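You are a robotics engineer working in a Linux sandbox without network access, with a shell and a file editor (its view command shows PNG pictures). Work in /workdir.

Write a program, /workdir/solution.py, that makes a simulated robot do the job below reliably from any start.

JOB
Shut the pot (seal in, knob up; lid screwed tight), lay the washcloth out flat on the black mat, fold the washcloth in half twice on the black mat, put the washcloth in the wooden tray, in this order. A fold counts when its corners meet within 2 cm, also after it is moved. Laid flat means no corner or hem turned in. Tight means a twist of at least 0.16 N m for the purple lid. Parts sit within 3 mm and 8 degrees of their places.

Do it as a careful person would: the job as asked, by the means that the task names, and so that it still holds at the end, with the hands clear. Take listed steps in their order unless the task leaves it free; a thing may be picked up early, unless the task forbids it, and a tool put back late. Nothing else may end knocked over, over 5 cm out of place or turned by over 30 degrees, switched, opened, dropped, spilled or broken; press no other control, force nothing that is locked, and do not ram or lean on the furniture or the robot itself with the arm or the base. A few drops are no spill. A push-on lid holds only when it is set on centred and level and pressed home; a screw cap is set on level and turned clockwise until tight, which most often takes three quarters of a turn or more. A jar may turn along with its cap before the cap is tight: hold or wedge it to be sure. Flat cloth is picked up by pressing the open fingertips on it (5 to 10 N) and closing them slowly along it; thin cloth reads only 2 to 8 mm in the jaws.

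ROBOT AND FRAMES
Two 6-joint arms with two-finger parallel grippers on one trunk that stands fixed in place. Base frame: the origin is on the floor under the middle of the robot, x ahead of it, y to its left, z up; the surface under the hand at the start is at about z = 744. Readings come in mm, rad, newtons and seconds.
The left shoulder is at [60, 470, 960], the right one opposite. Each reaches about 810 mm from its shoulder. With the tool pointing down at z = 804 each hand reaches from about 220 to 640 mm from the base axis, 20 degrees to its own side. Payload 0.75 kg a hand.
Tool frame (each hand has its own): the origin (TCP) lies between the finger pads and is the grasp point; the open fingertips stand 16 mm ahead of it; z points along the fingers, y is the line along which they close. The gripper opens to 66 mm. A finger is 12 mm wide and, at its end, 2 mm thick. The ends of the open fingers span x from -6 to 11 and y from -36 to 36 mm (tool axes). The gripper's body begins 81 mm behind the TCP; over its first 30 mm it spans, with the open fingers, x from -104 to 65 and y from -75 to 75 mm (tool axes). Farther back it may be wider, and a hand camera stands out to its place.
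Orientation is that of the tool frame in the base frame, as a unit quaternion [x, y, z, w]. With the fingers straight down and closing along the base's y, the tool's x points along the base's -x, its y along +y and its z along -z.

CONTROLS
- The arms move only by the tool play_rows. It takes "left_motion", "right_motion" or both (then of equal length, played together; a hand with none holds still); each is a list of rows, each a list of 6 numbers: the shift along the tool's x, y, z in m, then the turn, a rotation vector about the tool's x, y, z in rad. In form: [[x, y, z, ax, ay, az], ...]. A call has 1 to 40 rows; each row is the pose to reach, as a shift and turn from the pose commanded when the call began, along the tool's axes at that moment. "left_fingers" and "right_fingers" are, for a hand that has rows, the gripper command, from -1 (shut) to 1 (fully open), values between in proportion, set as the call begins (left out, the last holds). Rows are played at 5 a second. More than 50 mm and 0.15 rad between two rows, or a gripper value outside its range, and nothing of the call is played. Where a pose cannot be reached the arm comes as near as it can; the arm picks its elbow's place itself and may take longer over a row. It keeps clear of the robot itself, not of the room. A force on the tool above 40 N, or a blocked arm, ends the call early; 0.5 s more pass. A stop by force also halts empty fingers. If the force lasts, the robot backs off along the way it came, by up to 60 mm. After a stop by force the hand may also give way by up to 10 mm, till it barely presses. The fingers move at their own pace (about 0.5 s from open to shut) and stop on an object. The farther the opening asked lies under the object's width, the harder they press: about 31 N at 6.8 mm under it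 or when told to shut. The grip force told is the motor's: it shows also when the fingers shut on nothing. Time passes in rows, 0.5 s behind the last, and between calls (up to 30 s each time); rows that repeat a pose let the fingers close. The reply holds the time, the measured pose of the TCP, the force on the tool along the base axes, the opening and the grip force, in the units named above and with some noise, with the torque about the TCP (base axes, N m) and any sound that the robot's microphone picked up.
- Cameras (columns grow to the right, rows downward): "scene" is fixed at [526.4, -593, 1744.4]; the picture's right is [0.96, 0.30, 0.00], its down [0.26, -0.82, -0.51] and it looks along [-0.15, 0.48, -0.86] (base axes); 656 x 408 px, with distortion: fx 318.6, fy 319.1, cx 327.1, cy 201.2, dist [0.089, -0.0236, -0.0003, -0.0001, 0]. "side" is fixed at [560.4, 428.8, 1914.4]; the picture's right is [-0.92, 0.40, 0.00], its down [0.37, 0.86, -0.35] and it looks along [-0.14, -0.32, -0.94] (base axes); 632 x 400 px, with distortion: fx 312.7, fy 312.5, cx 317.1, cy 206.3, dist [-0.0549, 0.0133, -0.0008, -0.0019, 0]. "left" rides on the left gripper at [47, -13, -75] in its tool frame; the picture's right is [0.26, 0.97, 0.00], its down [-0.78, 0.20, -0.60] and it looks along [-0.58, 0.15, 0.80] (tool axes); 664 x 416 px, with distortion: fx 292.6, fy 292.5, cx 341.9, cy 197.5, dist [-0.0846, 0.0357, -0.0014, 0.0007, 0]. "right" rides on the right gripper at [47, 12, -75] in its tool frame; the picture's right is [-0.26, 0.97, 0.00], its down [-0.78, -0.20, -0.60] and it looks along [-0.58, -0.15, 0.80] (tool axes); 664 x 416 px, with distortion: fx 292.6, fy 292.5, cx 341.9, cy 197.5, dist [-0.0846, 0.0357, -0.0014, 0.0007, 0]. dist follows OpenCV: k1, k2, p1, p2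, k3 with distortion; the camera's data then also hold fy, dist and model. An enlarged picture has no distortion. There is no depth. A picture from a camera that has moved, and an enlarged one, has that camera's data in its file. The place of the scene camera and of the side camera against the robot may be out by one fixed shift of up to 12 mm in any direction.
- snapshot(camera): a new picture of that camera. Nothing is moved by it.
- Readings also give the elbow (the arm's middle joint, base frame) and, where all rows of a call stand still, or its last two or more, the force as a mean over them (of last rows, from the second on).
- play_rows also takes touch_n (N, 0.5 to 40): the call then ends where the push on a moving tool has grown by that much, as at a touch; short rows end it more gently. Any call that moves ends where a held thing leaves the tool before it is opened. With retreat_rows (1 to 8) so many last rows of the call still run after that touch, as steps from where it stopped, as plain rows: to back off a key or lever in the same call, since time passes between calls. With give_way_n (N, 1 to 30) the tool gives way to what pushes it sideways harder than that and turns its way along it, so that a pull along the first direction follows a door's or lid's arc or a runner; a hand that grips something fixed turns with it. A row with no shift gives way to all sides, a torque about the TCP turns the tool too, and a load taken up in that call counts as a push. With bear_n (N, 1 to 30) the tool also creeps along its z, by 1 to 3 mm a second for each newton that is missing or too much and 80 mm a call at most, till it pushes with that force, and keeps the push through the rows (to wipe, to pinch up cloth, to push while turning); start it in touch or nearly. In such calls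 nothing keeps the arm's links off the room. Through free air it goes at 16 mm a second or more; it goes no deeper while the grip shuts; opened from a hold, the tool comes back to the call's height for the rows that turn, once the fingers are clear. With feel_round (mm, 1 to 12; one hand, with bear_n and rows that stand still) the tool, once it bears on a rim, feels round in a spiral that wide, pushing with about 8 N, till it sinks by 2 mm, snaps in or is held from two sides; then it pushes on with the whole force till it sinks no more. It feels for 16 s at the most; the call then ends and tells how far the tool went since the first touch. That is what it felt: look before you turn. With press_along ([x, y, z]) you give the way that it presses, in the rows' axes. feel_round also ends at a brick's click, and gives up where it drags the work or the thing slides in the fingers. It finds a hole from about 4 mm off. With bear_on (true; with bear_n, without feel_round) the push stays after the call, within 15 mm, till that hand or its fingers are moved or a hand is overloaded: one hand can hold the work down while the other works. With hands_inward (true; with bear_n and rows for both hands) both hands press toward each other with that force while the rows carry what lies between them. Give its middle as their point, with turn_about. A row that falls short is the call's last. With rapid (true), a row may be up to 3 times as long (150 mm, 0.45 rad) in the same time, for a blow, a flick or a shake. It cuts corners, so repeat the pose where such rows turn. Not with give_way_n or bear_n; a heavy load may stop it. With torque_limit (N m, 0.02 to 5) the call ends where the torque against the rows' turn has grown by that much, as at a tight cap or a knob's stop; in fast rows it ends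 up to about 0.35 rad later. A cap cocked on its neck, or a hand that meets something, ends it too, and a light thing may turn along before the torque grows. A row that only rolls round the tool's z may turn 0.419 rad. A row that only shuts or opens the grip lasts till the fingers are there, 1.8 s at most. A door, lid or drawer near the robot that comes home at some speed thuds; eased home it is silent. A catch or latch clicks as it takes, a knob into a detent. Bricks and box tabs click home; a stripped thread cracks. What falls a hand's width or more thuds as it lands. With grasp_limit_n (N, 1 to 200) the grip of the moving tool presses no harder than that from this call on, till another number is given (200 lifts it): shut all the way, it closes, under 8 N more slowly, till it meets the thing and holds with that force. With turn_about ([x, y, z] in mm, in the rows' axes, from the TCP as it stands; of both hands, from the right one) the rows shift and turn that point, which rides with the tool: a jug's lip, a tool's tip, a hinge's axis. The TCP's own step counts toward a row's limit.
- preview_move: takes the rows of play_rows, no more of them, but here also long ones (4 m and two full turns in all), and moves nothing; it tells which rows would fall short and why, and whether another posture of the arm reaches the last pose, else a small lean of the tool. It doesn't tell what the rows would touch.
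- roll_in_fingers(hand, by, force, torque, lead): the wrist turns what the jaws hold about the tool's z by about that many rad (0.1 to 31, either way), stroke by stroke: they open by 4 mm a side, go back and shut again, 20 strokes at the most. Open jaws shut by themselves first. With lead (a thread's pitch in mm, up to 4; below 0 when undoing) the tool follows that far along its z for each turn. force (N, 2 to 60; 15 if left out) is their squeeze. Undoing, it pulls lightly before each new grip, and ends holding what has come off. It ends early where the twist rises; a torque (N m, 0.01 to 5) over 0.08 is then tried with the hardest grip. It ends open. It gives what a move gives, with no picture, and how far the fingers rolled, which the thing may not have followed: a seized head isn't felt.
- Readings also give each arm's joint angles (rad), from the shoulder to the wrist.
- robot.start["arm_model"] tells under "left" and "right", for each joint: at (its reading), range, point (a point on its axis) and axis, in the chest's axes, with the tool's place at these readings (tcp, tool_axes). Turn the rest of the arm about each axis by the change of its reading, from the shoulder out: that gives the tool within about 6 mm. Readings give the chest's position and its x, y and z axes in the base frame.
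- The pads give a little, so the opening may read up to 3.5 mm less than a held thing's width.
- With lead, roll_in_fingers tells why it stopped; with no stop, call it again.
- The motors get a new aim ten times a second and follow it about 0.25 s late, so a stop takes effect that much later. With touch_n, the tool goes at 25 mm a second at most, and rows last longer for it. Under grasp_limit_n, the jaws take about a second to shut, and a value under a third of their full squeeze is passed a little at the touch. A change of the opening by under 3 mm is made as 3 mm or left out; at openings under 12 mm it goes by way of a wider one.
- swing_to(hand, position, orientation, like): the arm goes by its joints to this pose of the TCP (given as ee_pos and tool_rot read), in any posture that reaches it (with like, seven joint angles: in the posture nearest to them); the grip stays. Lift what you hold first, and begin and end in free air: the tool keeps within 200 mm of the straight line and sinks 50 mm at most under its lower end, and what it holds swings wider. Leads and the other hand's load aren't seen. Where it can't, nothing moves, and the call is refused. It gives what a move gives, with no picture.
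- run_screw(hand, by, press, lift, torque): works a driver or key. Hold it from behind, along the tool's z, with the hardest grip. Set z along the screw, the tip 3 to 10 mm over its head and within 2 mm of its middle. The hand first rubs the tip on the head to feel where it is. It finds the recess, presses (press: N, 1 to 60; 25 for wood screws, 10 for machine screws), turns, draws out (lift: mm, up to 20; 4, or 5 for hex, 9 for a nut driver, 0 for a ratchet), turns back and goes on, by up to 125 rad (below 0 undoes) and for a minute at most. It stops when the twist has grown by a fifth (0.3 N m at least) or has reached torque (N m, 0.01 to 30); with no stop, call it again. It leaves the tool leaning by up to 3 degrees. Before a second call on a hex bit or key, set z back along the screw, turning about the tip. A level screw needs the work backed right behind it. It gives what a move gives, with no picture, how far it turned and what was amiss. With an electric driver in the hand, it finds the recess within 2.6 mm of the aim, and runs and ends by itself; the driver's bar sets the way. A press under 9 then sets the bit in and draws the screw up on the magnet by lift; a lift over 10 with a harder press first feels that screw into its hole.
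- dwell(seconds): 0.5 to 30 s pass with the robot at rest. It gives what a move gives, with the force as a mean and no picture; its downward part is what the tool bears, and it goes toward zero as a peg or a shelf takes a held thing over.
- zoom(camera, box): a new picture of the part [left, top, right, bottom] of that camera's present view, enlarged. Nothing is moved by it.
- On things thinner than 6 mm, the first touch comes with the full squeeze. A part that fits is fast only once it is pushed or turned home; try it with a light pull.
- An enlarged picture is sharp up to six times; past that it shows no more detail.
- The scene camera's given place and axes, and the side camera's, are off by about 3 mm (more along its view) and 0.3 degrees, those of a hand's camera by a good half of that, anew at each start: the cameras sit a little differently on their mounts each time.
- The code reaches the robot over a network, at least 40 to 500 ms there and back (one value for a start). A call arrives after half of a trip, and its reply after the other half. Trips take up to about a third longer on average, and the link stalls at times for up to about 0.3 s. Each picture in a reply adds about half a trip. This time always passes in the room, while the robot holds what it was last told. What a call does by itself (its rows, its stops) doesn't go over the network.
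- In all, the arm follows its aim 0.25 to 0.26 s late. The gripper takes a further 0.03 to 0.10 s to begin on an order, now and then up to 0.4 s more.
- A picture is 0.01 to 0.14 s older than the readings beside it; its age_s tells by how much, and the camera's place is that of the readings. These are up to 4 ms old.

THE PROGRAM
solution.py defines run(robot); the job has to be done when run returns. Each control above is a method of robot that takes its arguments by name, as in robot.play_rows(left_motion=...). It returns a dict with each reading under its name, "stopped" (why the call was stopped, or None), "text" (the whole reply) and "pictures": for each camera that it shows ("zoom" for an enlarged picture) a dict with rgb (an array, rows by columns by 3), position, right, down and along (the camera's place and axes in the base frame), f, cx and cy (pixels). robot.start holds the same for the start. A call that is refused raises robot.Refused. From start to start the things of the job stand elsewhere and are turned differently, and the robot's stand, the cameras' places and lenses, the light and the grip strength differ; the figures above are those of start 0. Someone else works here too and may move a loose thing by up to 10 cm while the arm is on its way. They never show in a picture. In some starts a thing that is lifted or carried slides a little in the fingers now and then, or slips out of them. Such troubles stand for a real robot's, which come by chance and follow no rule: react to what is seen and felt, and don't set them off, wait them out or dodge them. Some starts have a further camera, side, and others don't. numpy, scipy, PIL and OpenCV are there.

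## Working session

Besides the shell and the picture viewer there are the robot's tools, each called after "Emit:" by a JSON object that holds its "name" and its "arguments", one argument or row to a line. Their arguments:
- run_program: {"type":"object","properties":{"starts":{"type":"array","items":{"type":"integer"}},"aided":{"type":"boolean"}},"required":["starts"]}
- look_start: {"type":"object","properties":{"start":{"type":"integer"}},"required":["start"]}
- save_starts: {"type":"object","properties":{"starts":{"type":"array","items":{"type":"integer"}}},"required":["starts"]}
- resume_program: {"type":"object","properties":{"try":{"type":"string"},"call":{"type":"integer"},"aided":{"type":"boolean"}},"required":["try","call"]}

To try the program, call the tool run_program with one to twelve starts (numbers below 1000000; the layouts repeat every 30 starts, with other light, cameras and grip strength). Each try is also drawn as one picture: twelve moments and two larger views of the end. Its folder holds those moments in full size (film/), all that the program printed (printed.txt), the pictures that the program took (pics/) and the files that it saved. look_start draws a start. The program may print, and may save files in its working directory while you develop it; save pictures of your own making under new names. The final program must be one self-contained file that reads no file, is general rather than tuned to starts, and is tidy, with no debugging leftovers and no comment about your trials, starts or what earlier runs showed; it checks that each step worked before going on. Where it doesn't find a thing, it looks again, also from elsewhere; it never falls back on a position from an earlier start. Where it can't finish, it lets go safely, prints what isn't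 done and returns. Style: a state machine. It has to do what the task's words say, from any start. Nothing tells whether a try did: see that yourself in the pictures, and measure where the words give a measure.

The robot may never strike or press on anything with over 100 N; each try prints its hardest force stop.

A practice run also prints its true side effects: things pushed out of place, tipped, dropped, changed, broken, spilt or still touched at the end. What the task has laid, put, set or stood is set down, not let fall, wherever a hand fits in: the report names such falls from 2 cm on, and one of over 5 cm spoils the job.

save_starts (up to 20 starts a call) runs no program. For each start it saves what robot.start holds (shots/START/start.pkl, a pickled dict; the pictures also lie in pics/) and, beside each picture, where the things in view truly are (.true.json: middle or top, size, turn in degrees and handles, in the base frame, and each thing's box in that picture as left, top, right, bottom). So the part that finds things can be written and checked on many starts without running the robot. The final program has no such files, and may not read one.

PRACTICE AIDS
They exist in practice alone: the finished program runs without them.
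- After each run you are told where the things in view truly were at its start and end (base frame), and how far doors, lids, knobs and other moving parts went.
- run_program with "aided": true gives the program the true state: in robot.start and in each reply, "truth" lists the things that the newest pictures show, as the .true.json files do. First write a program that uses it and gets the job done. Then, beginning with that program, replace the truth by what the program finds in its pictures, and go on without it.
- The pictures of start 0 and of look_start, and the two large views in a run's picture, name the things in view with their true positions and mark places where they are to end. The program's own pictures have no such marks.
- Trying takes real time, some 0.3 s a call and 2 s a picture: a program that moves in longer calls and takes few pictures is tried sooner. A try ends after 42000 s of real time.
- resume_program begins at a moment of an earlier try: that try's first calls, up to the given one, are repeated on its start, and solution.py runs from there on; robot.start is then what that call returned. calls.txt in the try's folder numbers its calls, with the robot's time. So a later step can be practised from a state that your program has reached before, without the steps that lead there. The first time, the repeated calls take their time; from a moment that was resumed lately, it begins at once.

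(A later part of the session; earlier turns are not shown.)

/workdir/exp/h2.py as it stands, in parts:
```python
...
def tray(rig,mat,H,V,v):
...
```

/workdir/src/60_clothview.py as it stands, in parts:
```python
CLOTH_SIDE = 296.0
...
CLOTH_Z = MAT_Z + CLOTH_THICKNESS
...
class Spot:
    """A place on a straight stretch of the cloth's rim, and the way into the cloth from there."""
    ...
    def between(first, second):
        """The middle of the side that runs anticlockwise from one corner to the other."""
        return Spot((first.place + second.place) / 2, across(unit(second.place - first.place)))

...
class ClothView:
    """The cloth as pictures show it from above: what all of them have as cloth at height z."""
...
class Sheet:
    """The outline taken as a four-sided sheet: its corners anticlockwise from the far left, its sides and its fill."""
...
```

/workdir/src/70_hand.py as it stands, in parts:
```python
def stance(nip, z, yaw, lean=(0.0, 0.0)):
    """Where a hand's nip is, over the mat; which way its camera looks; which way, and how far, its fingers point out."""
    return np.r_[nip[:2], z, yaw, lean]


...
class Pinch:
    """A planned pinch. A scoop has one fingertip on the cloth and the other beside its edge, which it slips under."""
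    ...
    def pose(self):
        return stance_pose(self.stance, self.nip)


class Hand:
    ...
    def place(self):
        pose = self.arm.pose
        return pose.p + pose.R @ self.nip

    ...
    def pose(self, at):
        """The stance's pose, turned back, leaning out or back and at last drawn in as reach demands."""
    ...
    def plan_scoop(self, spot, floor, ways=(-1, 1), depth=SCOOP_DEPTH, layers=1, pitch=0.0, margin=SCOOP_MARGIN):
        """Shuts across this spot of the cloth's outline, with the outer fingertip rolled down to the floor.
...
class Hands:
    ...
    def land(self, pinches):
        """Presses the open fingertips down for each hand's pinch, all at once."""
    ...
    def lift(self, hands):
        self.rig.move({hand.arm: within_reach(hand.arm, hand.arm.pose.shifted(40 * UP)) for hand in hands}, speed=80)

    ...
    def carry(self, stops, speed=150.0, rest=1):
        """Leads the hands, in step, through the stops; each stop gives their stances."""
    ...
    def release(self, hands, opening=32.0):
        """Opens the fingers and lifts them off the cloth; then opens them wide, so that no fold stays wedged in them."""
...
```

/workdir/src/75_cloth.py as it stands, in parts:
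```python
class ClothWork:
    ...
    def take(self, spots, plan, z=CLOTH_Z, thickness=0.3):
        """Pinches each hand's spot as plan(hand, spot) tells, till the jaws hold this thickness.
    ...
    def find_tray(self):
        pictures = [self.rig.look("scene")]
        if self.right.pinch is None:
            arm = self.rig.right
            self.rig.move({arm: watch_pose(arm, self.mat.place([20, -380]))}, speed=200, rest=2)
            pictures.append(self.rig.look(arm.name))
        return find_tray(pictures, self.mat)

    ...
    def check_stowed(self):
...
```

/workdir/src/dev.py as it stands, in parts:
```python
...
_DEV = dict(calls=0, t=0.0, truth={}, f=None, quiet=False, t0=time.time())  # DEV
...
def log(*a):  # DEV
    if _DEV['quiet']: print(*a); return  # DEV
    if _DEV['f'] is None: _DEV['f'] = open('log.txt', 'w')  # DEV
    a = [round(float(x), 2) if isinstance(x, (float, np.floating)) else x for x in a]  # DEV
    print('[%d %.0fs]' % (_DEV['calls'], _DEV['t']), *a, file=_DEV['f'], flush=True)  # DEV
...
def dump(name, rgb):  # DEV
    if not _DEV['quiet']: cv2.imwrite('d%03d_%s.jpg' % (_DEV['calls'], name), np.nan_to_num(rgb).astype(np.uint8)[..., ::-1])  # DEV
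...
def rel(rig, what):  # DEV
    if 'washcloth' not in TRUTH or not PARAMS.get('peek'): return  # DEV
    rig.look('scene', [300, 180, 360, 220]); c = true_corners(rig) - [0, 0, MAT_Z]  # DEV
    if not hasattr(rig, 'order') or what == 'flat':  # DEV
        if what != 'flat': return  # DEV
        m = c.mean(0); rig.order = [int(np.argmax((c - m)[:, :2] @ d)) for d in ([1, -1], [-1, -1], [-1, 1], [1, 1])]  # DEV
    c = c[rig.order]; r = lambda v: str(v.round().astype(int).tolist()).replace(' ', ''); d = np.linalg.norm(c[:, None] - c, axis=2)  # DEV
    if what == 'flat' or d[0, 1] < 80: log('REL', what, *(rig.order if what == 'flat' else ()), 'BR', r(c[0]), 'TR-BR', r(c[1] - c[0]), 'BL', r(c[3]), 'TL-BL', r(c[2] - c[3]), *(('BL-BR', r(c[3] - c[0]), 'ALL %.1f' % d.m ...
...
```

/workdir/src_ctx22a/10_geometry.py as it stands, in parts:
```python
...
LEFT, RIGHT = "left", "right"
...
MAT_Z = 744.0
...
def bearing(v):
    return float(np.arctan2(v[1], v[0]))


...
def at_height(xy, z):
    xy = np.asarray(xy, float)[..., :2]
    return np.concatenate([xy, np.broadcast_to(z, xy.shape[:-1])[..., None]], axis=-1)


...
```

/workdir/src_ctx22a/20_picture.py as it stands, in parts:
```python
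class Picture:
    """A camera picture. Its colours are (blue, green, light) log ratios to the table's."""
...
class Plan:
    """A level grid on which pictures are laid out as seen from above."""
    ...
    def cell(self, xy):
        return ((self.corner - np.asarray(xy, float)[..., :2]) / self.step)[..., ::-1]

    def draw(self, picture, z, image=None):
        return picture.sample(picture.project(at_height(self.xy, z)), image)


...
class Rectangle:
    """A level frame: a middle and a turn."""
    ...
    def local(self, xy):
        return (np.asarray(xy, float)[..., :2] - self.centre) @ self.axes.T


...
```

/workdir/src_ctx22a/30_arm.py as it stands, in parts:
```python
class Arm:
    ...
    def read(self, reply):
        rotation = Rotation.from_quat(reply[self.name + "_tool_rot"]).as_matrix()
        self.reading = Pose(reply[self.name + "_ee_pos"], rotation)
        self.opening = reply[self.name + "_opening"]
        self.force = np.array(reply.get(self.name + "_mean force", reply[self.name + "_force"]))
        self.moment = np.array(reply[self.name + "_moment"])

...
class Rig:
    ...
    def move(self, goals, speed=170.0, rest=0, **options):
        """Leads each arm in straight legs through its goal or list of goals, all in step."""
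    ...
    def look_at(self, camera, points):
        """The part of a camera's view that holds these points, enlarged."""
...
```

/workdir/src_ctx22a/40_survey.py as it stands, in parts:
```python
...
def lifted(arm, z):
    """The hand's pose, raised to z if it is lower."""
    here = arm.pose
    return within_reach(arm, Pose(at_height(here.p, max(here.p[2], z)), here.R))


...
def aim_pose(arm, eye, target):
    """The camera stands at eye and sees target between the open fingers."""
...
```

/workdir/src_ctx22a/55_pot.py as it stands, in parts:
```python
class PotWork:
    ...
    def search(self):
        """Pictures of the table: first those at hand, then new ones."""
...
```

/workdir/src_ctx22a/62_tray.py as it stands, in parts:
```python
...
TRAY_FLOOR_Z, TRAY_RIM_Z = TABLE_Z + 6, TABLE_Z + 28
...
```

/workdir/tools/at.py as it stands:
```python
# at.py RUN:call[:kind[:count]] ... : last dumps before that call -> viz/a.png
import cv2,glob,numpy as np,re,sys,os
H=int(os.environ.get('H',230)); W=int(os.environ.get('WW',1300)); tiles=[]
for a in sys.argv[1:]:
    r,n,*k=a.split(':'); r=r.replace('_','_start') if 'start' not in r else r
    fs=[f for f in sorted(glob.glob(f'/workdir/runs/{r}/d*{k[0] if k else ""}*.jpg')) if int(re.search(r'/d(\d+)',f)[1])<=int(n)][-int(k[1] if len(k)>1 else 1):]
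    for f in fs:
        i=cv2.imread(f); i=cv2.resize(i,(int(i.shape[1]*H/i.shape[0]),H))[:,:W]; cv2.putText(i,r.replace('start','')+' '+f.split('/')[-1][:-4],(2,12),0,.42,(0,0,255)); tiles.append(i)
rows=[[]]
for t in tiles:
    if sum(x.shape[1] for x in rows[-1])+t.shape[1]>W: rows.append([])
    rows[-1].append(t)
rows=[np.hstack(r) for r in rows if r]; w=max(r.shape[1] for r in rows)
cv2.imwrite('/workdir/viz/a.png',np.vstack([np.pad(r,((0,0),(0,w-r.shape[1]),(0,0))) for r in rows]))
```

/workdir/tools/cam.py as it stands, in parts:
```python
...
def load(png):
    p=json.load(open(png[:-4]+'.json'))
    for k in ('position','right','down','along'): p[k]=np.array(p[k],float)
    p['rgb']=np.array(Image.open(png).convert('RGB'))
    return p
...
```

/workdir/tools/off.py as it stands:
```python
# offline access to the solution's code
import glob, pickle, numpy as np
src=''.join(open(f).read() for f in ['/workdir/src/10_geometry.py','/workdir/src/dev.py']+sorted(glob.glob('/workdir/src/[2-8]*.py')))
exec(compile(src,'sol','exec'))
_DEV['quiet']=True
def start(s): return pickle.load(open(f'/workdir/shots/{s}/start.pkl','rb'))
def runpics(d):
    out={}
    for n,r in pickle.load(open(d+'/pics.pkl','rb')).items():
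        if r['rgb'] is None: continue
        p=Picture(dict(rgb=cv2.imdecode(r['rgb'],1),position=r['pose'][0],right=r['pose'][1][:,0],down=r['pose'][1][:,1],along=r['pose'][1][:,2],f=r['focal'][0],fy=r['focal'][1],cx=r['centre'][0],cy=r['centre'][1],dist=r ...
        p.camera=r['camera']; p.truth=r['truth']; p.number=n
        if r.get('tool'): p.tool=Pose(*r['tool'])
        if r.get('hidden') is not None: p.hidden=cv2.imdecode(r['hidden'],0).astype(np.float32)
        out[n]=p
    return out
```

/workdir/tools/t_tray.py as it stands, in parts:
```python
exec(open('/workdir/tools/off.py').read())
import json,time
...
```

```bash
cd /workdir; python3 tools/br.py 183 | cut -c1-400; grep -h "stopped:" runs/183*/log.txt | grep -v "torque grew\|held thing" | cut -c1-200
```

```text
183_start30 seal p lid t t T S L.79 !174(oes not look as it did) !186(oes not look as it did) T S L.90 g.94 g.94 L.96 g.97 
   F1@310 T[0,-7,-14]t[-20,-20,-16] F2@332 T[-5,9,8] n2 n2 T[-8,17,3]t[-9,-13,-8]B[-18,24,16] =34.0 [150 132 154 153] ST@383 T[-2,9,4]t[-11,-12,-11]B[-8,15,20] =26.2 [151 144 146 157] !418( folds have come apart) T !438(not hang from the hand) T T S L.96 g.95 
   F1@555 T[-6,-16,0]t[27,-15,0] !577(first fold is not neat) L.34 T S L.75 T S L !697(r the hand was stopped) T !739(t no hold of the cloth) T S L.91 g.90 g.89 L.98 HALT judge_cloth 1507s
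183_start32 seal p lid t t t T !186(t no hold of the cloth) T T S L.95 g.95 g.95 
   F1@292 T[-1,-7,-14]t[-4,2,0] F2@314 T[-3,7,8] n2 n4 T[-3,8,1]t[-6,7,1]B[13,5,4] =16.6 [161 138 147 151] ST@365 T[-2,7,0]t[-1,4,-1]B[11,2,7] =15.6 [159 145 143 145] END steps 4 628s
183_start34 seal p lid t t T S L.99 
   F1@175 T[-6,1,-4]t[-2,4,-6] F2@197 T[-3,0,4] n6 n4 T[-7,7,1]t[-1,2,-9]B[-9,-3,12] =15.3 [154 149 152 151] !248(econd fold is not neat) T T T T S L.00 
   F1@395 T[1,-7,-20]t[-5,2,-5] F2@417 T[0,19,8] n6 n30 !454(rip's tail do not meet) T S L.01 
   F1@518 T[-8,-4,-1]t[1,-1,-8] F2@540 T[-20,12,3] n28 n33 !586(rip's tail do not meet) T S !626(r the hand was stopped) L.97 g.99 g.99 
   F1@697 T[-5,-3,1]t[-12,-4,-10] F2@719 T[-8,9,-1] n14 n14 T[-9,11,1]t[-2,2,-4]B[-7,-1,15] =18.5 [148 148 156 146] ST@770 T[-5,10,0]t[-12,17,0]B[5,-12,11] =26.6 [156 144 149 152] END steps 4 1304s
183_start36 seal p lid t t T !123(oes not look as it did) T S !157(r the hand was stopped) T !178(oes not look as it did) T !191(oes not look as it did) T T S L.97 
   F1@295 T[-1,-1,-5]t[0,13,-1] F2@317 T[3,1,6] n2 n2 T[3,1,2]t[-7,10,-1]B[13,-6,4] =14.9 [153 140 147 154] ST@368 T[2,2,3]t[-9,14,0]B[16,-14,4] =21.6 [154 146 142 147] END steps 4 699s
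183_start37 seal p lid t t T T S L.98 
   F1@186 T[-5,-2,-5]t[-3,-2,-1] F2@208 T[-8,8,2] n17 n15 T[-13,13,0]t[-3,-1,-3]B[-9,9,5] =18.4 [140 128 147 147] ST@259 T[-7,14,1]t[-2,0,-1]B[-5,12,4] =15.7 [147 136 144 138] END steps 4 464s
183_start39 seal p lid !72(d not go over the neck) lid t t T S L.98 
   F1@194 T[-1,-2,-1]t[-3,-1,-3] F2@216 T[-5,4,6] n10 n10 T[-5,4,3]t[-6,1,-1]B[4,0,8] =11.0 [150 144 151 147] ST@267 T[-2,4,2]t[-2,1,-2]B[2,0,9] =9.2 [150 143 145 144] END steps 4 473s
183_start41 seal p lid t t T S L.77 T S !203(r the hand was stopped) T T S L.98 
   F1@302 T[-4,1,-1]t[-5,2,0] F2@324 T[-7,0,6] n8 n8 T[-6,1,2]t[-6,2,2]B[2,-2,1] =8.6 [155 141 150 143] ST@375 T[-5,2,1]t[1,4,-2]B[-4,-1,5] =6.5 [149 146 146 142] END steps 4 685s
183_start42 seal p lid t t T S L.98 
   F1@169 T[-3,1,0]t[-3,-3,-2] F2@191 T[-12,6,-3] n15 n15 T[-20,14,0]t[-5,1,-3]B[-6,10,4] =24.4 [147 133 153 151] ST@242 T[-14,10,0]t[-7,9,-4]B[2,0,5] =19.5 [151 142 146 158] !277( folds have come apart) T !297(not hang from the hand) T S L.88 L.95 g.96 g.95 L.97 g.96 g.95 T S L.98 g.98 
   F1@523 T[-3,-1,-3]t[1,1,-14] F2@545 T[-6,4,7] n11 n8 T[-8,9,5]t[0,3,-10]B[-5,2,15] =15.9 [148 146 153 148] ST@596 T[-8,10,5]t[4,2,-11]B[-10,6,17] =20.6 [147 147 148 147] END steps 4 1394s
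183_start43 seal p lid t t T S L.98 g.98 
   F1@182 T[-2,-6,-7]t[-4,0,-3] F2@204 T[-8,6,15] n2 n2 T[-5,9,5]t[-2,1,-2]B[0,9,9] =12.7 [148 144 152 146] ST@255 T[-1,9,5]t[-8,18,1]B[10,-10,6] =22.0 [159 149 146 158] !290( folds have come apart) T !310(not hang from the hand) T T S L.98 g.98 
   F1@418 T[-3,-5,-1]t[-7,0,-2] F2@440 T[-10,6,12] n17 n17 T[-10,8,9]t[-11,-1,-1]B[-6,5,7] =18.5 [144 147 153 151] ST@491 T[-4,8,7]t[-26,29,7]B[15,-19,-1] =39.6 [149 145 143 161] !526( folds have come apart) T !546(not hang from the hand) T T S L.95 g.95 g.96 
   F1@681 T[-2,2,-7]t[-11,-3,2] F2@703 T[-11,8,1] n15 n17 T[-11,8,0]t[4,-6,2]B[-10,4,10] =16.4 [146 145 151 143] ST@754 T[-5,9,0]t[-4,9,6]B[0,-8,5] =18.4 [150 149 144 157] !789( folds have come apart) T !809(not hang from the hand) T T S L.97 g.99 HALT judge_cloth 1522s
183_start44 seal p lid t t T T S L.97 g.97 
   F1@205 T[-4,-1,-9]t[-5,3,0] F2@227 T[1,-1,9] n2 n2 T[1,1,4]t[-6,8,0]B[10,-7,4] =12.8 [154 149 150 150] ST@278 T[0,0,2]t[-4,12,0]B[7,-11,4] =13.6 [146 149 142 147] END steps 4 578s
183_start45 seal p CENTRE p lid t t T S L.99 
   F1@194 T[-3,-5,-11]t[-5,9,-8] F2@216 T[6,0,8] n4 n4 T[5,1,2]t[-7,10,-7]B[16,-6,11] =20.3 [156 139 151 143] ST@267 T[2,1,3]t[-2,7,-7]B[8,-7,11] =15.3 [155 145 147 149] END steps 4 589s
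183_start47 seal p lid t t T T S L.96 g.98 
   F1@210 T[-2,2,-1]t[-3,4,-4] F2@232 T[-2,1,1] n4 n2 T[-6,6,1]t[-6,3,-6]B[-3,0,9] =10.4 [146 142 150 148] ST@283 T[-4,4,1]t[-2,9,-7]B[-5,-5,10] =12.8 [150 149 142 154] END steps 4 513s
[155 265s]    stopped: stopped in row 1 (right hand): the force on the tool passed its limit at 55 N (the readings are from after the stop); the commanded pose is now the measured one
[380 655s]    stopped: stopped in row 1 (right hand): the force on the tool passed its limit at 42 N (the readings are from after the stop); the commanded pose is now the measured one
[85 121s]    stopped: stopped in row 40 (left hand): the force on the tool passed its limit at 42 N (the readings are from after the stop); the commanded pose is now the measured one
```

```bash
cd /workdir; cat > tools/st.py <<'EOF'
import sys,glob,re,numpy as np
for d in sorted(sum((glob.glob('/workdir/runs/%s*'%a) for a in sys.argv[1:]),[])):
    o=[];st=''
    for l in open(d+'/log.txt'):
        if 'VAR' in l: print(l.strip())
        if 'Error' in l: print(l.strip())
        if 'STATE' in l:
            st=l.split()[3]
        m=re.search(r'REL (fold2|pinned|taken|clamped|lifted|in tray|stowed|x\S+) .*TR-BR (\S+) .*TL-BL (\S+) BL-BR (\S+) ALL (\S+)',l)
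        if m:
            T,t,B=(np.array(eval(m[i])) for i in (2,3,4)); f=lambda v:'%d,%d,%d'%tuple(v)
            if m[1]=='fold2' and o: print(' '.join(o)); o=[]
            if not o: o=[d.split('/')[-1].replace('start','')+l.split()[0].replace('[','@')]
            if m[1] not in('pinned','in tray'): o.append('|%s T%s I%s B%s =%.0f'%(m[1][:2],f(T),f(B+t),f(B),float(m[5])))
        m=re.search(r'  shut right (\S+) moved',l)
        if m and st=='stow': o.append('(%s)'%m[1])
        if 'stopped:' in l and st=='stow': o.append('STOP')
    if o: print(' '.join(o))
EOF
python3 tools/st.py 174 180 183 | grep '|st'
```

```text
174_27@313 |fo T-9,10,1 I-15,13,1 B-16,11,7 =21 (6.4) |cl T-7,8,2 I-10,8,3 B-8,2,7 =13 |st T-2,7,1 I-5,9,2 B-5,6,8 =11
174_28@236 |fo T-9,11,0 I-10,12,2 B-4,13,8 =16 (4.2) |cl T-9,9,1 I-6,6,2 B-1,4,6 =13 |st T-6,10,1 I-5,8,2 B-4,8,6 =12
174_29@237 |fo T-3,3,4 I-10,7,3 B-2,3,7 =13 (3.0) |cl T-3,3,4 I-9,2,4 B0,-3,7 =11 |st T-2,3,4 I-6,4,4 B-2,1,6 =8
174_35@311 |fo T-3,0,1 I0,-12,5 B18,-22,2 =30 (2.1) |cl T-1,-2,2 I3,-14,5 B23,-34,3 =41 |st T-1,0,2 I-4,-6,4 B0,-38,5 =38
174_40@239 |fo T-8,6,3 I-6,7,5 B-5,5,15 =17 (6.1) |cl T-8,6,3 I-5,6,5 B2,-2,14 =17 |st T-9,7,3 I-6,8,5 B1,-1,14 =17
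174_46@277 |fo T-11,15,0 I-8,14,1 B-9,15,3 =19 (4.6) |cl T-8,11,0 I-5,10,3 B-3,8,4 =14 |st T-2,11,0 I-1,11,2 B-1,11,4 =12
174_48@258 |fo T-8,5,4 I-7,0,6 B-4,1,7 =10 (3.6) |cl T-7,4,4 I-5,0,5 B30,-20,0 =44 |st T-4,4,3 I-2,4,4 B24,-27,0 =42
174_49@239 |fo T-13,11,3 I-1,9,0 B4,10,4 =17 (3.7) |cl T-12,8,4 I2,4,1 B8,1,3 =21 |st T-5,11,3 I5,2,1 B7,1,4 =16
174_50@244 |fo T-3,10,1 I0,12,3 B2,12,6 =14 (4.5) |cl T-1,7,2 I4,7,3 B6,5,7 =10 |st T1,7,2 I6,6,4 B5,7,6 =10
174_55@225 |fo T-8,12,1 I-12,11,3 B-11,12,4 =17 (4.2) |cl T-5,9,1 I-9,8,3 B-4,4,4 =12 |st T-3,8,1 I-6,10,2 B-5,10,3 =12
180_38@169 |fo T-8,7,1 I-2,8,2 B-2,9,4 =11 (6.3) |cl T-8,6,2 I0,5,1 B2,4,3 =10 |st T-4,5,1 I3,4,2 B3,3,3 =8
180_48@205 |fo T-6,2,1 I-2,5,1 B2,-1,12 =14 (4.5) |cl T-6,2,1 I-1,3,1 B4,-5,12 =16 |st T-5,5,1 I-1,5,2 B-2,-3,12 =14
180_48@493 |fo T-5,13,-7 I-12,10,-2 B-12,9,2 =16 (1.4) |cl T-5,14,-7 I-2,2,2 B21,-18,-2 =42 |st T-1,11,1 I-2,0,4 B39,-72,-8 =93
180_53@304 |fo T-17,9,-7 I-19,7,5 B-19,5,8 =21 (8.6) |cl T-17,8,-7 I-19,6,6 B-16,-1,7 =21 |st T-14,13,-6 I-15,13,5 B-12,-1,5 =20
183_30@381 |fo T-8,17,3 I-27,11,8 B-18,24,16 =34 (4.8) |ta T-8,16,5 I-29,13,4 B-21,26,13 =36 |cl T-9,16,3 I-28,11,8 B-18,24,18 =35 |st T-2,9,4 I-19,3,9 B-8,15,20 =26
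183_32@363 |fo T-3,8,1 I7,12,5 B13,5,4 =17 (3.9) |ta T-3,8,2 I7,11,8 B12,5,7 =16 |cl T-3,8,1 I7,12,6 B12,6,5 =16 |st T-2,7,0 I10,6,6 B11,2,7 =16
183_34@768 |fo T-9,11,1 I-9,1,11 B-7,-1,15 =18 (3.4) |ta T-9,10,4 I-11,-2,13 B-13,-1,18 =22 |cl T-9,11,1 I-10,1,11 B-7,-2,15 =19 |st T-5,10,0 I-7,5,11 B5,-12,11 =27
183_36@366 |fo T3,1,2 I6,4,3 B13,-6,4 =15 STOP (0.0) (2.5) |ta T3,2,2 I7,4,3 B12,-6,4 =14 |cl T3,2,2 I8,3,3 B15,-9,4 =18 |st T2,2,3 I7,0,4 B16,-14,4 =22
183_37@257 |fo T-13,13,0 I-12,8,2 B-9,9,5 =18 (2.7) |ta T-13,13,0 I-11,8,2 B-10,9,4 =18 |cl T-13,13,0 I-11,8,2 B-10,9,4 =18 |st T-7,14,1 I-7,12,3 B-5,12,4 =16
183_39@265 |fo T-5,4,3 I-2,1,7 B4,0,8 =11 (5.0) |ta T-5,4,3 I-2,1,6 B2,-1,11 =12 |cl T-5,5,2 I-3,1,6 B0,1,9 =10 |st T-2,4,2 I0,1,7 B2,0,9 =9
183_41@373 |fo T-6,1,2 I-4,0,3 B2,-2,1 =9 (8.7) |ta T-6,1,3 I-4,0,4 B2,-3,4 =9 |cl T-6,1,2 I-4,0,3 B1,-5,4 =9 |st T-5,2,1 I-3,3,3 B-4,-1,5 =6
183_42@240 |fo T-20,14,0 I-11,11,1 B-6,10,4 =24 (3.1) |ta T-20,14,2 I-11,12,2 B-7,9,6 =24 |cl T-20,15,0 I-11,12,1 B-7,9,5 =25 |st T-14,10,0 I-5,9,1 B2,0,5 =20
183_42@594 |fo T-8,9,5 I-5,5,5 B-5,2,15 =16 (4.9) |ta T-8,10,5 I-5,5,6 B-8,0,20 =22 |cl T-8,10,5 I-5,5,5 B-8,-4,16 =18 |st T-8,10,5 I-6,8,6 B-10,6,17 =21
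183_43@253 |fo T-5,9,5 I-2,10,7 B0,9,9 =13 (4.6) |ta T-6,11,3 I-5,11,5 B-4,10,12 =16 |cl T-5,10,4 I-5,11,6 B-2,3,8 =14 |st T-1,9,5 I2,8,7 B10,-10,6 =22
183_43@489 |fo T-10,8,9 I-17,4,6 B-6,5,7 =18 (2.9) |ta T-10,8,7 I-19,4,6 B-11,3,13 =20 |cl T-9,9,6 I-18,4,4 B-8,1,5 =19 |st T-4,8,7 I-11,10,6 B15,-19,-1 =40
183_43@752 |fo T-11,8,0 I-6,-2,12 B-10,4,10 =16 (3.1) |ta T-11,8,0 I-10,-1,13 B-16,6,12 =21 |cl T-12,9,0 I-7,-1,12 B-13,1,11 =17 |st T-5,9,0 I-4,1,11 B0,-8,5 =18
183_44@276 |fo T1,1,4 I4,1,4 B10,-7,4 =13 (2.2) (3.1) |ta T0,1,3 I4,1,4 B6,-5,5 =9 |cl T1,1,2 I4,1,3 B7,-6,5 =10 |st T0,0,2 I3,1,4 B7,-11,4 =14
183_45@265 |fo T5,1,2 I9,4,4 B16,-6,11 =20 (6.5) |ta T6,1,2 I10,4,3 B16,-6,11 =20 |cl T6,1,2 I10,4,3 B14,-6,11 =19 |st T2,1,3 I6,0,4 B8,-7,11 =15
183_47@281 |fo T-6,6,1 I-9,3,3 B-3,0,9 =10 (5.5) |ta T-6,6,0 I-7,3,3 B-3,-1,14 =16 |cl T-6,6,0 I-7,3,2 B-3,-9,11 =19 |st T-4,4,1 I-7,4,3 B-5,-5,10 =13
```

```bash
cd /workdir
mkdir -p exp; cat > exp/w1.py <<'EOF'
F.update(shift=0.0, depth=21.0, high=66.0, yaw=0.0, stops=1, pin=1)
def shot(self, name):
    rig = self.rig; rel(rig, 'x' + name); c = self.right.place
    box = np.array([[c[0] + a * 95, c[1] + b, z] for a in (-1, 1) for b in (-20, 150) for z in (744, 790)])
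    dump('x' + name, np.hstack([cv2.resize(rig.look_at(n, box).rgb, (480, 300)) for n in ('scene', LEFT)]))
def experiment(job):
    self = job.cloth; hand, hands, depth = self.right, self.hands, F['depth']
    rel(self.rig, 'fold2')
    self.tray = self.find_tray()
    def plan(hand, spot):
        return hand.plan_scoop(spot, 0.0, (-1,), depth + 4 * self.misses, 3, margin=8)
    sheet = self.sheet
    spot = Spot.between(sheet.near_right, sheet.far_right)
    frame = Rectangle(sheet.far_left.place, bearing(spot.inward) - self.LEFTWARDS)
    spot = Spot(spot.place + F['shift'] * frame.axes[0], spot.inward)
    pin = Pinch(stance(frame.place([-45, -25]), 5.0, frame.yaw, [0.2, -0.55] @ frame.axes), 0.0, spot.inward, press=self.PIN)
    if F['pin']: hands.land({self.left: pin})
    spot = self.take({self.right: spot}, plan, CLOTH_Z + 3, 2.3)[self.right]
    rel(self.rig, 'taken')
    hands.lift([self.left]); eye = self.rig.left
    self.rig.move({eye: [lifted(eye, 850), aim_pose(eye, at_height(frame.place([90, 0]), 880), at_height(frame.place([-40, -190]), 760))]}, rest=2)
    first = hand.stance
    def at(back, z):
        along = np.clip(self.tray.local(first[:2])[0], -45, 45)
        return {hand: stance(self.tray.place([along, back + depth - CLOTH_SIDE / 4 - 4]), z, self.tray.yaw + F['yaw'])}
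    H = F['high']
    shot(self, '0')
    hands.carry([{hand: first + np.r_[-distance * spot.inward, z, 0, 0, 0]} for distance, z in ((5, 15), (40, 42))], 80); shot(self, '1')
    hands.carry([at(205, H)], 90); shot(self, '2')
    hands.carry([at(130, H)], 90); shot(self, '3')
    hands.carry([at(90, H - 10)], 90); shot(self, '4')
    hands.carry([at(35, 35), at(0, 12)], 90, rest=2); shot(self, '5')
    hands.release([hand], 24)
    try: self.check_stowed()
    except Trouble as t: log('TROUBLE', t)
EOF
echo "['184', dict(), dict(depth=17), dict(shift=22), dict(shift=22,depth=17,yaw=-.25)]" > queue.txt; ./mk 'peek=1,queue=1' exp/w1.py; grep -n "def aim_pose" -A16 src/40_survey.py
```

```text
24:def aim_pose(arm, eye, target):
25-    """The camera stands at eye and sees target between the open fingers."""
26-    sight = unit([0, 0, FINGER_TIP] - arm.mount.p)
27-    side = unit(np.cross(sight, np.cross([0, 1, 0], sight)))
28-    line = unit(target - eye)
29-    axes = tool_axes(bearing(line), np.arccos(-line[2])) @ np.array([np.cross(side, sight), side, sight])
30-    return Pose(eye - axes @ arm.mount.p, axes)
31-
32-
33-def watch_pose(arm, target, farthest=610.0):
34-    """The camera sees target from as far off and as steeply above as it can, just short of the fingertips."""
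35-    target, azimuth = at_height(target, MAT_Z), arm.azimuth(target)
36-    for distance in np.arange(farthest, 250, -40):
37-        beyond = target + at_height(0.105 * distance * heading(azimuth), 0.0)
38-        for slant in np.r_[0.2:1.3:0.04, 0.16:-0.1:-0.04]:
39-            pose = aim_pose(arm, target - distance * tool_axes(azimuth, slant)[:, 2], beyond)
40-            if arm.reaches(pose, arm.STRETCH - 15):
```

Emit:
{"name": "resume_program", "arguments": {
  "try": "183_start43",
  "call": 255,
  "aided": true
}}

```text
start 43: the program ran to its end; ended at 456 s after 49 calls; force stops 0; side effects: none; picture: runs/184_start43/film.png
truly, at the start (base frame, mm): body butter pot middle [354.0, 429.0, 766.0], turned 7.0 degrees; white seal middle [268.0, 482.0, 746.0], turned -109.0 degrees; purple lid middle [355.0, 527.0, 750.0], turned 66.0 degrees; washcloth middle [579.0, 408.0, 762.0], its own corners [[604.0, 407.0, 741.0], [662.0, 328.0, 750.0], [494.0, 432.0, 742.0], [527.0, 526.0, 741.0]], 29% lying open; black mat top [490.0, 50.0, 744.0], turned -90.0 degrees; cloth tray top [493.0, -357.0, 746.0], turned -98.0 degrees
truly, at the end (base frame, mm): body butter pot middle [345.0, 426.0, 766.0], turned -16.0 degrees; white seal middle [344.0, 426.0, 792.0], turned -144.0 degrees; purple lid middle [345.0, 426.0, 793.0], turned -90.0 degrees; washcloth middle [446.0, -345.0, 750.0], its own corners [[521.0, -280.0, 751.0], [522.0, -291.0, 747.0], [525.0, -281.0, 755.0], [524.0, -281.0, 753.0]], 26% lying open; black mat top [490.0, 50.0, 744.0], turned -90.0 degrees; cloth tray top [493.0, -357.0, 746.0], turned -98.0 degrees; wooden tray middle [493.0, -357.0, 754.0], turned -98.0 degrees
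```

```bash
cd /workdir; python3 tools/st.py 184; H=200 python3 tools/at.py 184_43:999:_x:6
```

```text
[256 407s] VAR 0 {}
184_43@257 |fo T-5,9,5 I-2,10,7 B0,9,9 =13 |ta T-6,10,8 I-5,10,10 B-7,11,16 =21 |x0 T-7,11,4 I-6,12,6 B-6,12,10 =17 |x1 T-7,10,4 I-6,11,6 B-5,11,10 =16 |x2 T-4,12,3 I-3,13,5 B-2,14,8 =16 |x3 T-1,12,3 I1,12,5 B2,14,7 =16 |x4 T-2,13,-1 I2,13,2 B3,15,4 =16 |x5 T-1,11,4 I2,11,6 B3,11,8 =14 |st T-1,11,4 I2,10,6 B3,10,8 =13
```

View /workdir/viz/a.png

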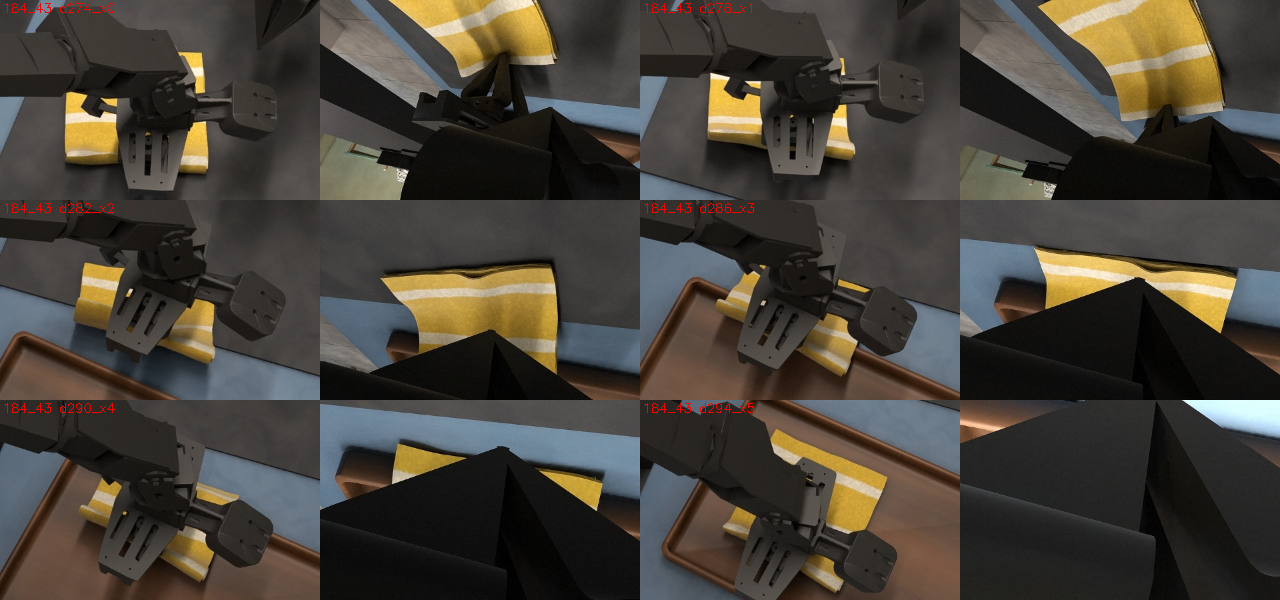

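```bash
cd /workdir; cat > tools/st2.py <<'EOF'
import sys,glob,re,numpy as np
rows=[]
vec=lambda s:np.array(s.split(),float)
for d in sorted(sum((glob.glob('/workdir/runs/%s*'%a) for a in sys.argv[1:]),[])):
    st='stow'; var=''
    for l in open(d+'/log.txt'):
        if 'VAR' in l: var=l.split(' ',4)[-1].strip()
        if 'STATE' in l: st=l.split()[3]
        m=re.search(r'REL (fold2|stowed) .*TR-BR (\S+) .*TL-BL (\S+) BL-BR (\S+) ALL (\S+)',l)
        if m:
            T,t,B=(np.array(eval(m[i])) for i in (2,3,4))
            if m[1]=='fold2': t0,B0,A0=t,B,m[5]
            else:
                R=np.array([[np.cos(yaw),np.sin(yaw)],[-np.sin(yaw),np.cos(yaw)]])
                rows.append((B[1]-(R@B0[:2])[1],'%s landed %.1f z%.1f F %.0f,%.0f | shut %.1f z%.1f F %.0f,%.0f roll %s open %s | dB %.0f dt %.0f all %s->%s %s'%(d.split('/')[-1].replace('start',''),off[:2]@w,off[2],f0[:2]@w,f0[2],mv[:2]@w,mv[2],f1[:2]@w,f1[2],roll,op,B[1]-(R@B0[:2])[1],t[1]-(R@t0[:2])[1],A0,m[5],var)))
        if st!='stow': continue
        m=re.search(r'landed right .*? off \[(.*?)\] yaw (\S+) .* \[(.*?)\]',l)
        if m: off=vec(m[1]); yaw=np.radians(float(m[2])); w=np.array([-np.sin(yaw),np.cos(yaw)]); f0=vec(m[3])
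        m=re.search(r'shut right (\S+) moved \[(.*?)\] roll (\S+) \[(.*?)\]',l)
        if m: op=m[1]; mv=vec(m[2]); roll=m[3]; f1=vec(m[4])
for r in (sorted(rows) if len(rows)>12 else rows): print(r[1])
EOF
python3 tools/st2.py 174 180 183 184
```

```text
180_48 landed 1.3 z0.1 F -8,14 | shut 4.4 z0.6 F -5,11 roll 9.84 open 1.4 | dB -84 dt 71 all 15.7->92.6 
174_48 landed 1.2 z0.3 F -9,15 | shut 6.5 z4.4 F -3,13 roll 10.16 open 3.6 | dB -29 dt 31 all 10.2->41.9 
183_43 landed 2.3 z0.8 F -10,18 | shut 11.4 z3.4 F -4,13 roll 9.15 open 2.9 | dB -26 dt 26 all 18.5->39.6 
183_43 landed 3.2 z0.5 F -9,14 | shut 11.5 z1.8 F -6,11 roll 8.42 open 4.6 | dB -19 dt 16 all 12.7->22.0 
183_43 landed 2.3 z0.7 F -10,18 | shut 10.6 z3.1 F -5,13 roll 8.69 open 3.1 | dB -15 dt 16 all 16.4->18.4 
183_34 landed 0.8 z-0.1 F -11,16 | shut 10.9 z1.9 F -5,11 roll 8.61 open 3.4 | dB -13 dt 15 all 18.5->26.6 
183_30 landed 2.3 z1.2 F -13,18 | shut 7.4 z4.6 F -5,12 roll 8.98 open 4.8 | dB -12 dt -1 all 34.0->26.2 
174_35 landed 1.8 z0.9 F -9,15 | shut 1.9 z0.6 F -8,12 roll 9.78 open 2.1 | dB -11 dt 17 all 30.4->38.3 
183_42 landed 4.6 z1.4 F -12,22 | shut 11.6 z1.8 F -4,14 roll 9.18 open 3.1 | dB -11 dt 7 all 24.4->19.5 
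180_53 landed 3.0 z2.0 F -13,20 | shut 11.1 z3.1 F -6,16 roll 10.51 open 8.6 | dB -10 dt 12 all 21.2->20.5 
174_27 landed 3.4 z2.6 F -12,17 | shut 6.2 z2.5 F -7,12 roll 9.77 open 6.4 | dB -9 dt 1 all 20.6->11.2 
174_49 landed 2.3 z2.2 F -10,17 | shut 5.0 z2.1 F -7,15 roll 9.95 open 3.7 | dB -8 dt 1 all 17.3->15.7 
174_40 landed 1.4 z2.1 F -9,19 | shut 6.0 z4.2 F -5,15 roll 10.17 open 6.1 | dB -7 dt 7 all 16.6->16.9 
180_38 landed 1.1 z0.9 F -10,17 | shut 8.2 z2.9 F -7,15 roll 9.98 open 6.3 | dB -6 dt 2 all 10.7->7.5 
183_47 landed 3.7 z1.4 F -9,13 | shut 9.5 z2.0 F -3,9 roll 8.55 open 5.5 | dB -6 dt 5 all 10.4->12.8 
174_46 landed 2.2 z0.4 F -9,16 | shut 5.2 z0.5 F -6,11 roll 10.22 open 4.6 | dB -6 dt 1 all 18.6->11.7 
183_36 landed 3.9 z1.5 F -15,22 | shut 10.2 z2.0 F -8,14 roll 7.83 open 2.5 | dB -6 dt 3 all 14.9->21.6 
174_28 landed 1.6 z2.0 F -10,16 | shut 4.6 z1.4 F -7,13 roll 9.99 open 4.2 | dB -6 dt -1 all 15.8->11.7 
174_55 landed 1.5 z1.9 F -11,18 | shut 7.2 z2.4 F -6,14 roll 10.06 open 4.2 | dB -4 dt 1 all 16.8->11.8 
174_50 landed 2.2 z1.9 F -11,19 | shut 3.7 z1.6 F -7,15 roll 9.69 open 4.5 | dB -4 dt -2 all 13.6->10.5 
174_29 landed 1.3 z1.7 F -8,13 | shut 6.1 z7.1 F -5,13 roll 10.43 open 3.0 | dB -3 dt -4 all 12.6->8.2 
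180_48 landed 1.4 z-0.0 F -12,19 | shut 6.9 z-0.1 F -7,14 roll 9.92 open 4.5 | dB -2 dt 1 all 13.9->13.9 
183_44 landed 1.8 z-0.7 F -11,16 | shut 10.1 z-0.4 F -7,11 roll 7.22 open 3.1 | dB -1 dt 3 all 12.8->13.6 
183_32 landed 1.5 z0.8 F -14,19 | shut 7.7 z0.7 F -9,13 roll 8.52 open 3.9 | dB -1 dt -4 all 16.6->15.6 
183_39 landed 1.8 z1.7 F -14,20 | shut 11.2 z2.5 F -7,15 roll 8.78 open 5.0 | dB 1 dt -1 all 11.0->9.2 
183_37 landed 1.5 z1.0 F -11,16 | shut 12.6 z5.0 F -3,12 roll 8.95 open 2.7 | dB 1 dt 0 all 18.4->15.7 
184_43 landed 1.6 z0.8 F -11,17 | shut 7.2 z0.6 F -7,12 roll 8.51 open 4.3 | dB 1 dt -2 all 12.7->13.2 {}
183_41 landed 1.7 z1.0 F -12,16 | shut 10.8 z2.2 F -6,12 roll 8.53 open 8.7 | dB 1 dt 1 all 8.6->6.5 
183_42 landed 1.7 z1.5 F -11,21 | shut 10.7 z2.0 F -5,17 roll 8.69 open 4.9 | dB 3 dt -1 all 15.9->20.6 
183_45 landed 1.8 z0.2 F -12,19 | shut 10.7 z2.2 F -6,13 roll 8.63 open 6.5 | dB 3 dt -5 all 20.3->15.3 
```

```bash
cd /workdir
cat > tools/qdata.py <<'EOF'
# collects the views of quartered cloths -> viz/q.pkl
exec(open("/workdir/tools/off.py").read())
import re,sys,os
out=pickle.load(open('/workdir/viz/q.pkl','rb')) if os.path.exists('/workdir/viz/q.pkl') else {}
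for d in sorted(sum((glob.glob('/workdir/runs/%s*'%a) for a in sys.argv[1:]),[])):
    L=[l for l in open(d+'/log.txt') if 'CORNER' in l]
    if not L: continue
    P=pickle.load(open(d+'/pics.pkl','rb'))
    for l in L:
        ns=eval(re.search(r'CORNER (\[.*?\])',l)[1]); z=float(l.split()[-1]); k=len(ns)
        first=ns[0]-1-(k+1)
        views=[P[n] for n in range(first,first+k+1)]
        m=[x for x in open(d+'/log.txt') if x.startswith('[%d '%(ns[0]-1)) and 'REL' in x][0]
        g=lambda p:np.array(eval(re.search(' '+p+r' (\S+)',m)[1]),float)
        BR,BL=g('BR'),g('BL')
        out[d.split('/')[-1].replace('start','')+'@%d'%ns[0]]=dict(views=views,close=[P[n] for n in ns],tray=k==1,c=np.array([BR,BR+g('TR-BR'),BL+g('TL-BL'),BL]))
pickle.dump(out,open('/workdir/viz/q.pkl','wb')); print(len(out),sum(o['tray'] for o in out.values()))
EOF
python3 tools/qdata.py 174 180 181 182 183 184
cat > tools/qlib.py <<'EOF'
exec(open("/workdir/tools/off.py").read())
log=lambda *a:None
def pic(r):
    p=Picture(dict(rgb=cv2.imdecode(r['rgb'],1),position=r['pose'][0],right=r['pose'][1][:,0],down=r['pose'][1][:,1],along=r['pose'][1][:,2],f=r['focal'][0],fy=r['focal'][1],cx=r['centre'][0],cy=r['centre'][1],dist=r['distortion']),r['table_colour'])
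    p.camera=r['camera']; p.hidden=cv2.imdecode(r['hidden'],0).astype(np.float32); return p
Q=pickle.load(open('/workdir/viz/q.pkl','rb'))
_DEV['nodump']=True
def sheet_of(q):
    c=q['c'][:,:2].mean(0); z=TRAY_FLOOR_Z+4 if q['tray'] else CLOTH_Z
    v=ClothView(Plan(c-70,150,1.0),[pic(r) for r in q['views']],z); return v,Sheet(v)
def spread(c): return np.linalg.norm(c[:,None]-c,axis=2).max()
EOF
cat > /tmp/v.py <<'EOF'
exec(open("/workdir/tools/qlib.py").read())
T=[]
for k,q in sorted(Q.items(),key=lambda kv:-spread(kv[1]['c'])):
    if not q['tray']: continue
    c=q['c']; p=pic(q['close'][-1]); plan=Plan(c[:3,:2].mean(0)-30,54,.5)
    im=np.ascontiguousarray(np.nan_to_num(plan.draw(p,752,p.rgb.astype(np.float32))).astype(np.uint8))
    for x,col in zip(c,((255,0,0),(0,200,0),(0,200,255),(0,0,255))):
        w=at_height(x[:2],MAT_Z+x[2]); r=w-p.pose.p; w=p.pose.p+r*(752-p.pose.p[2])/r[2]
        cv2.circle(im,plan.cell(w[:2]).round().astype(int).tolist(),2,col,-1)
    cv2.putText(im,'%s %.0f'%(k,spread(c)),(2,12),0,.4,(255,255,255)); T.append(im)
    if len(T)==1: print(p.pose.p-at_height(c[0],744))
T=T[:24]
cv2.imwrite('/workdir/viz/a.png',np.vstack([np.hstack(T[i:i+6]) for i in range(0,24,6)])[...,::-1])
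EOF
python3 /tmp/v.py
```

```text
74 31
[-289.  -192.5  538.7]
```

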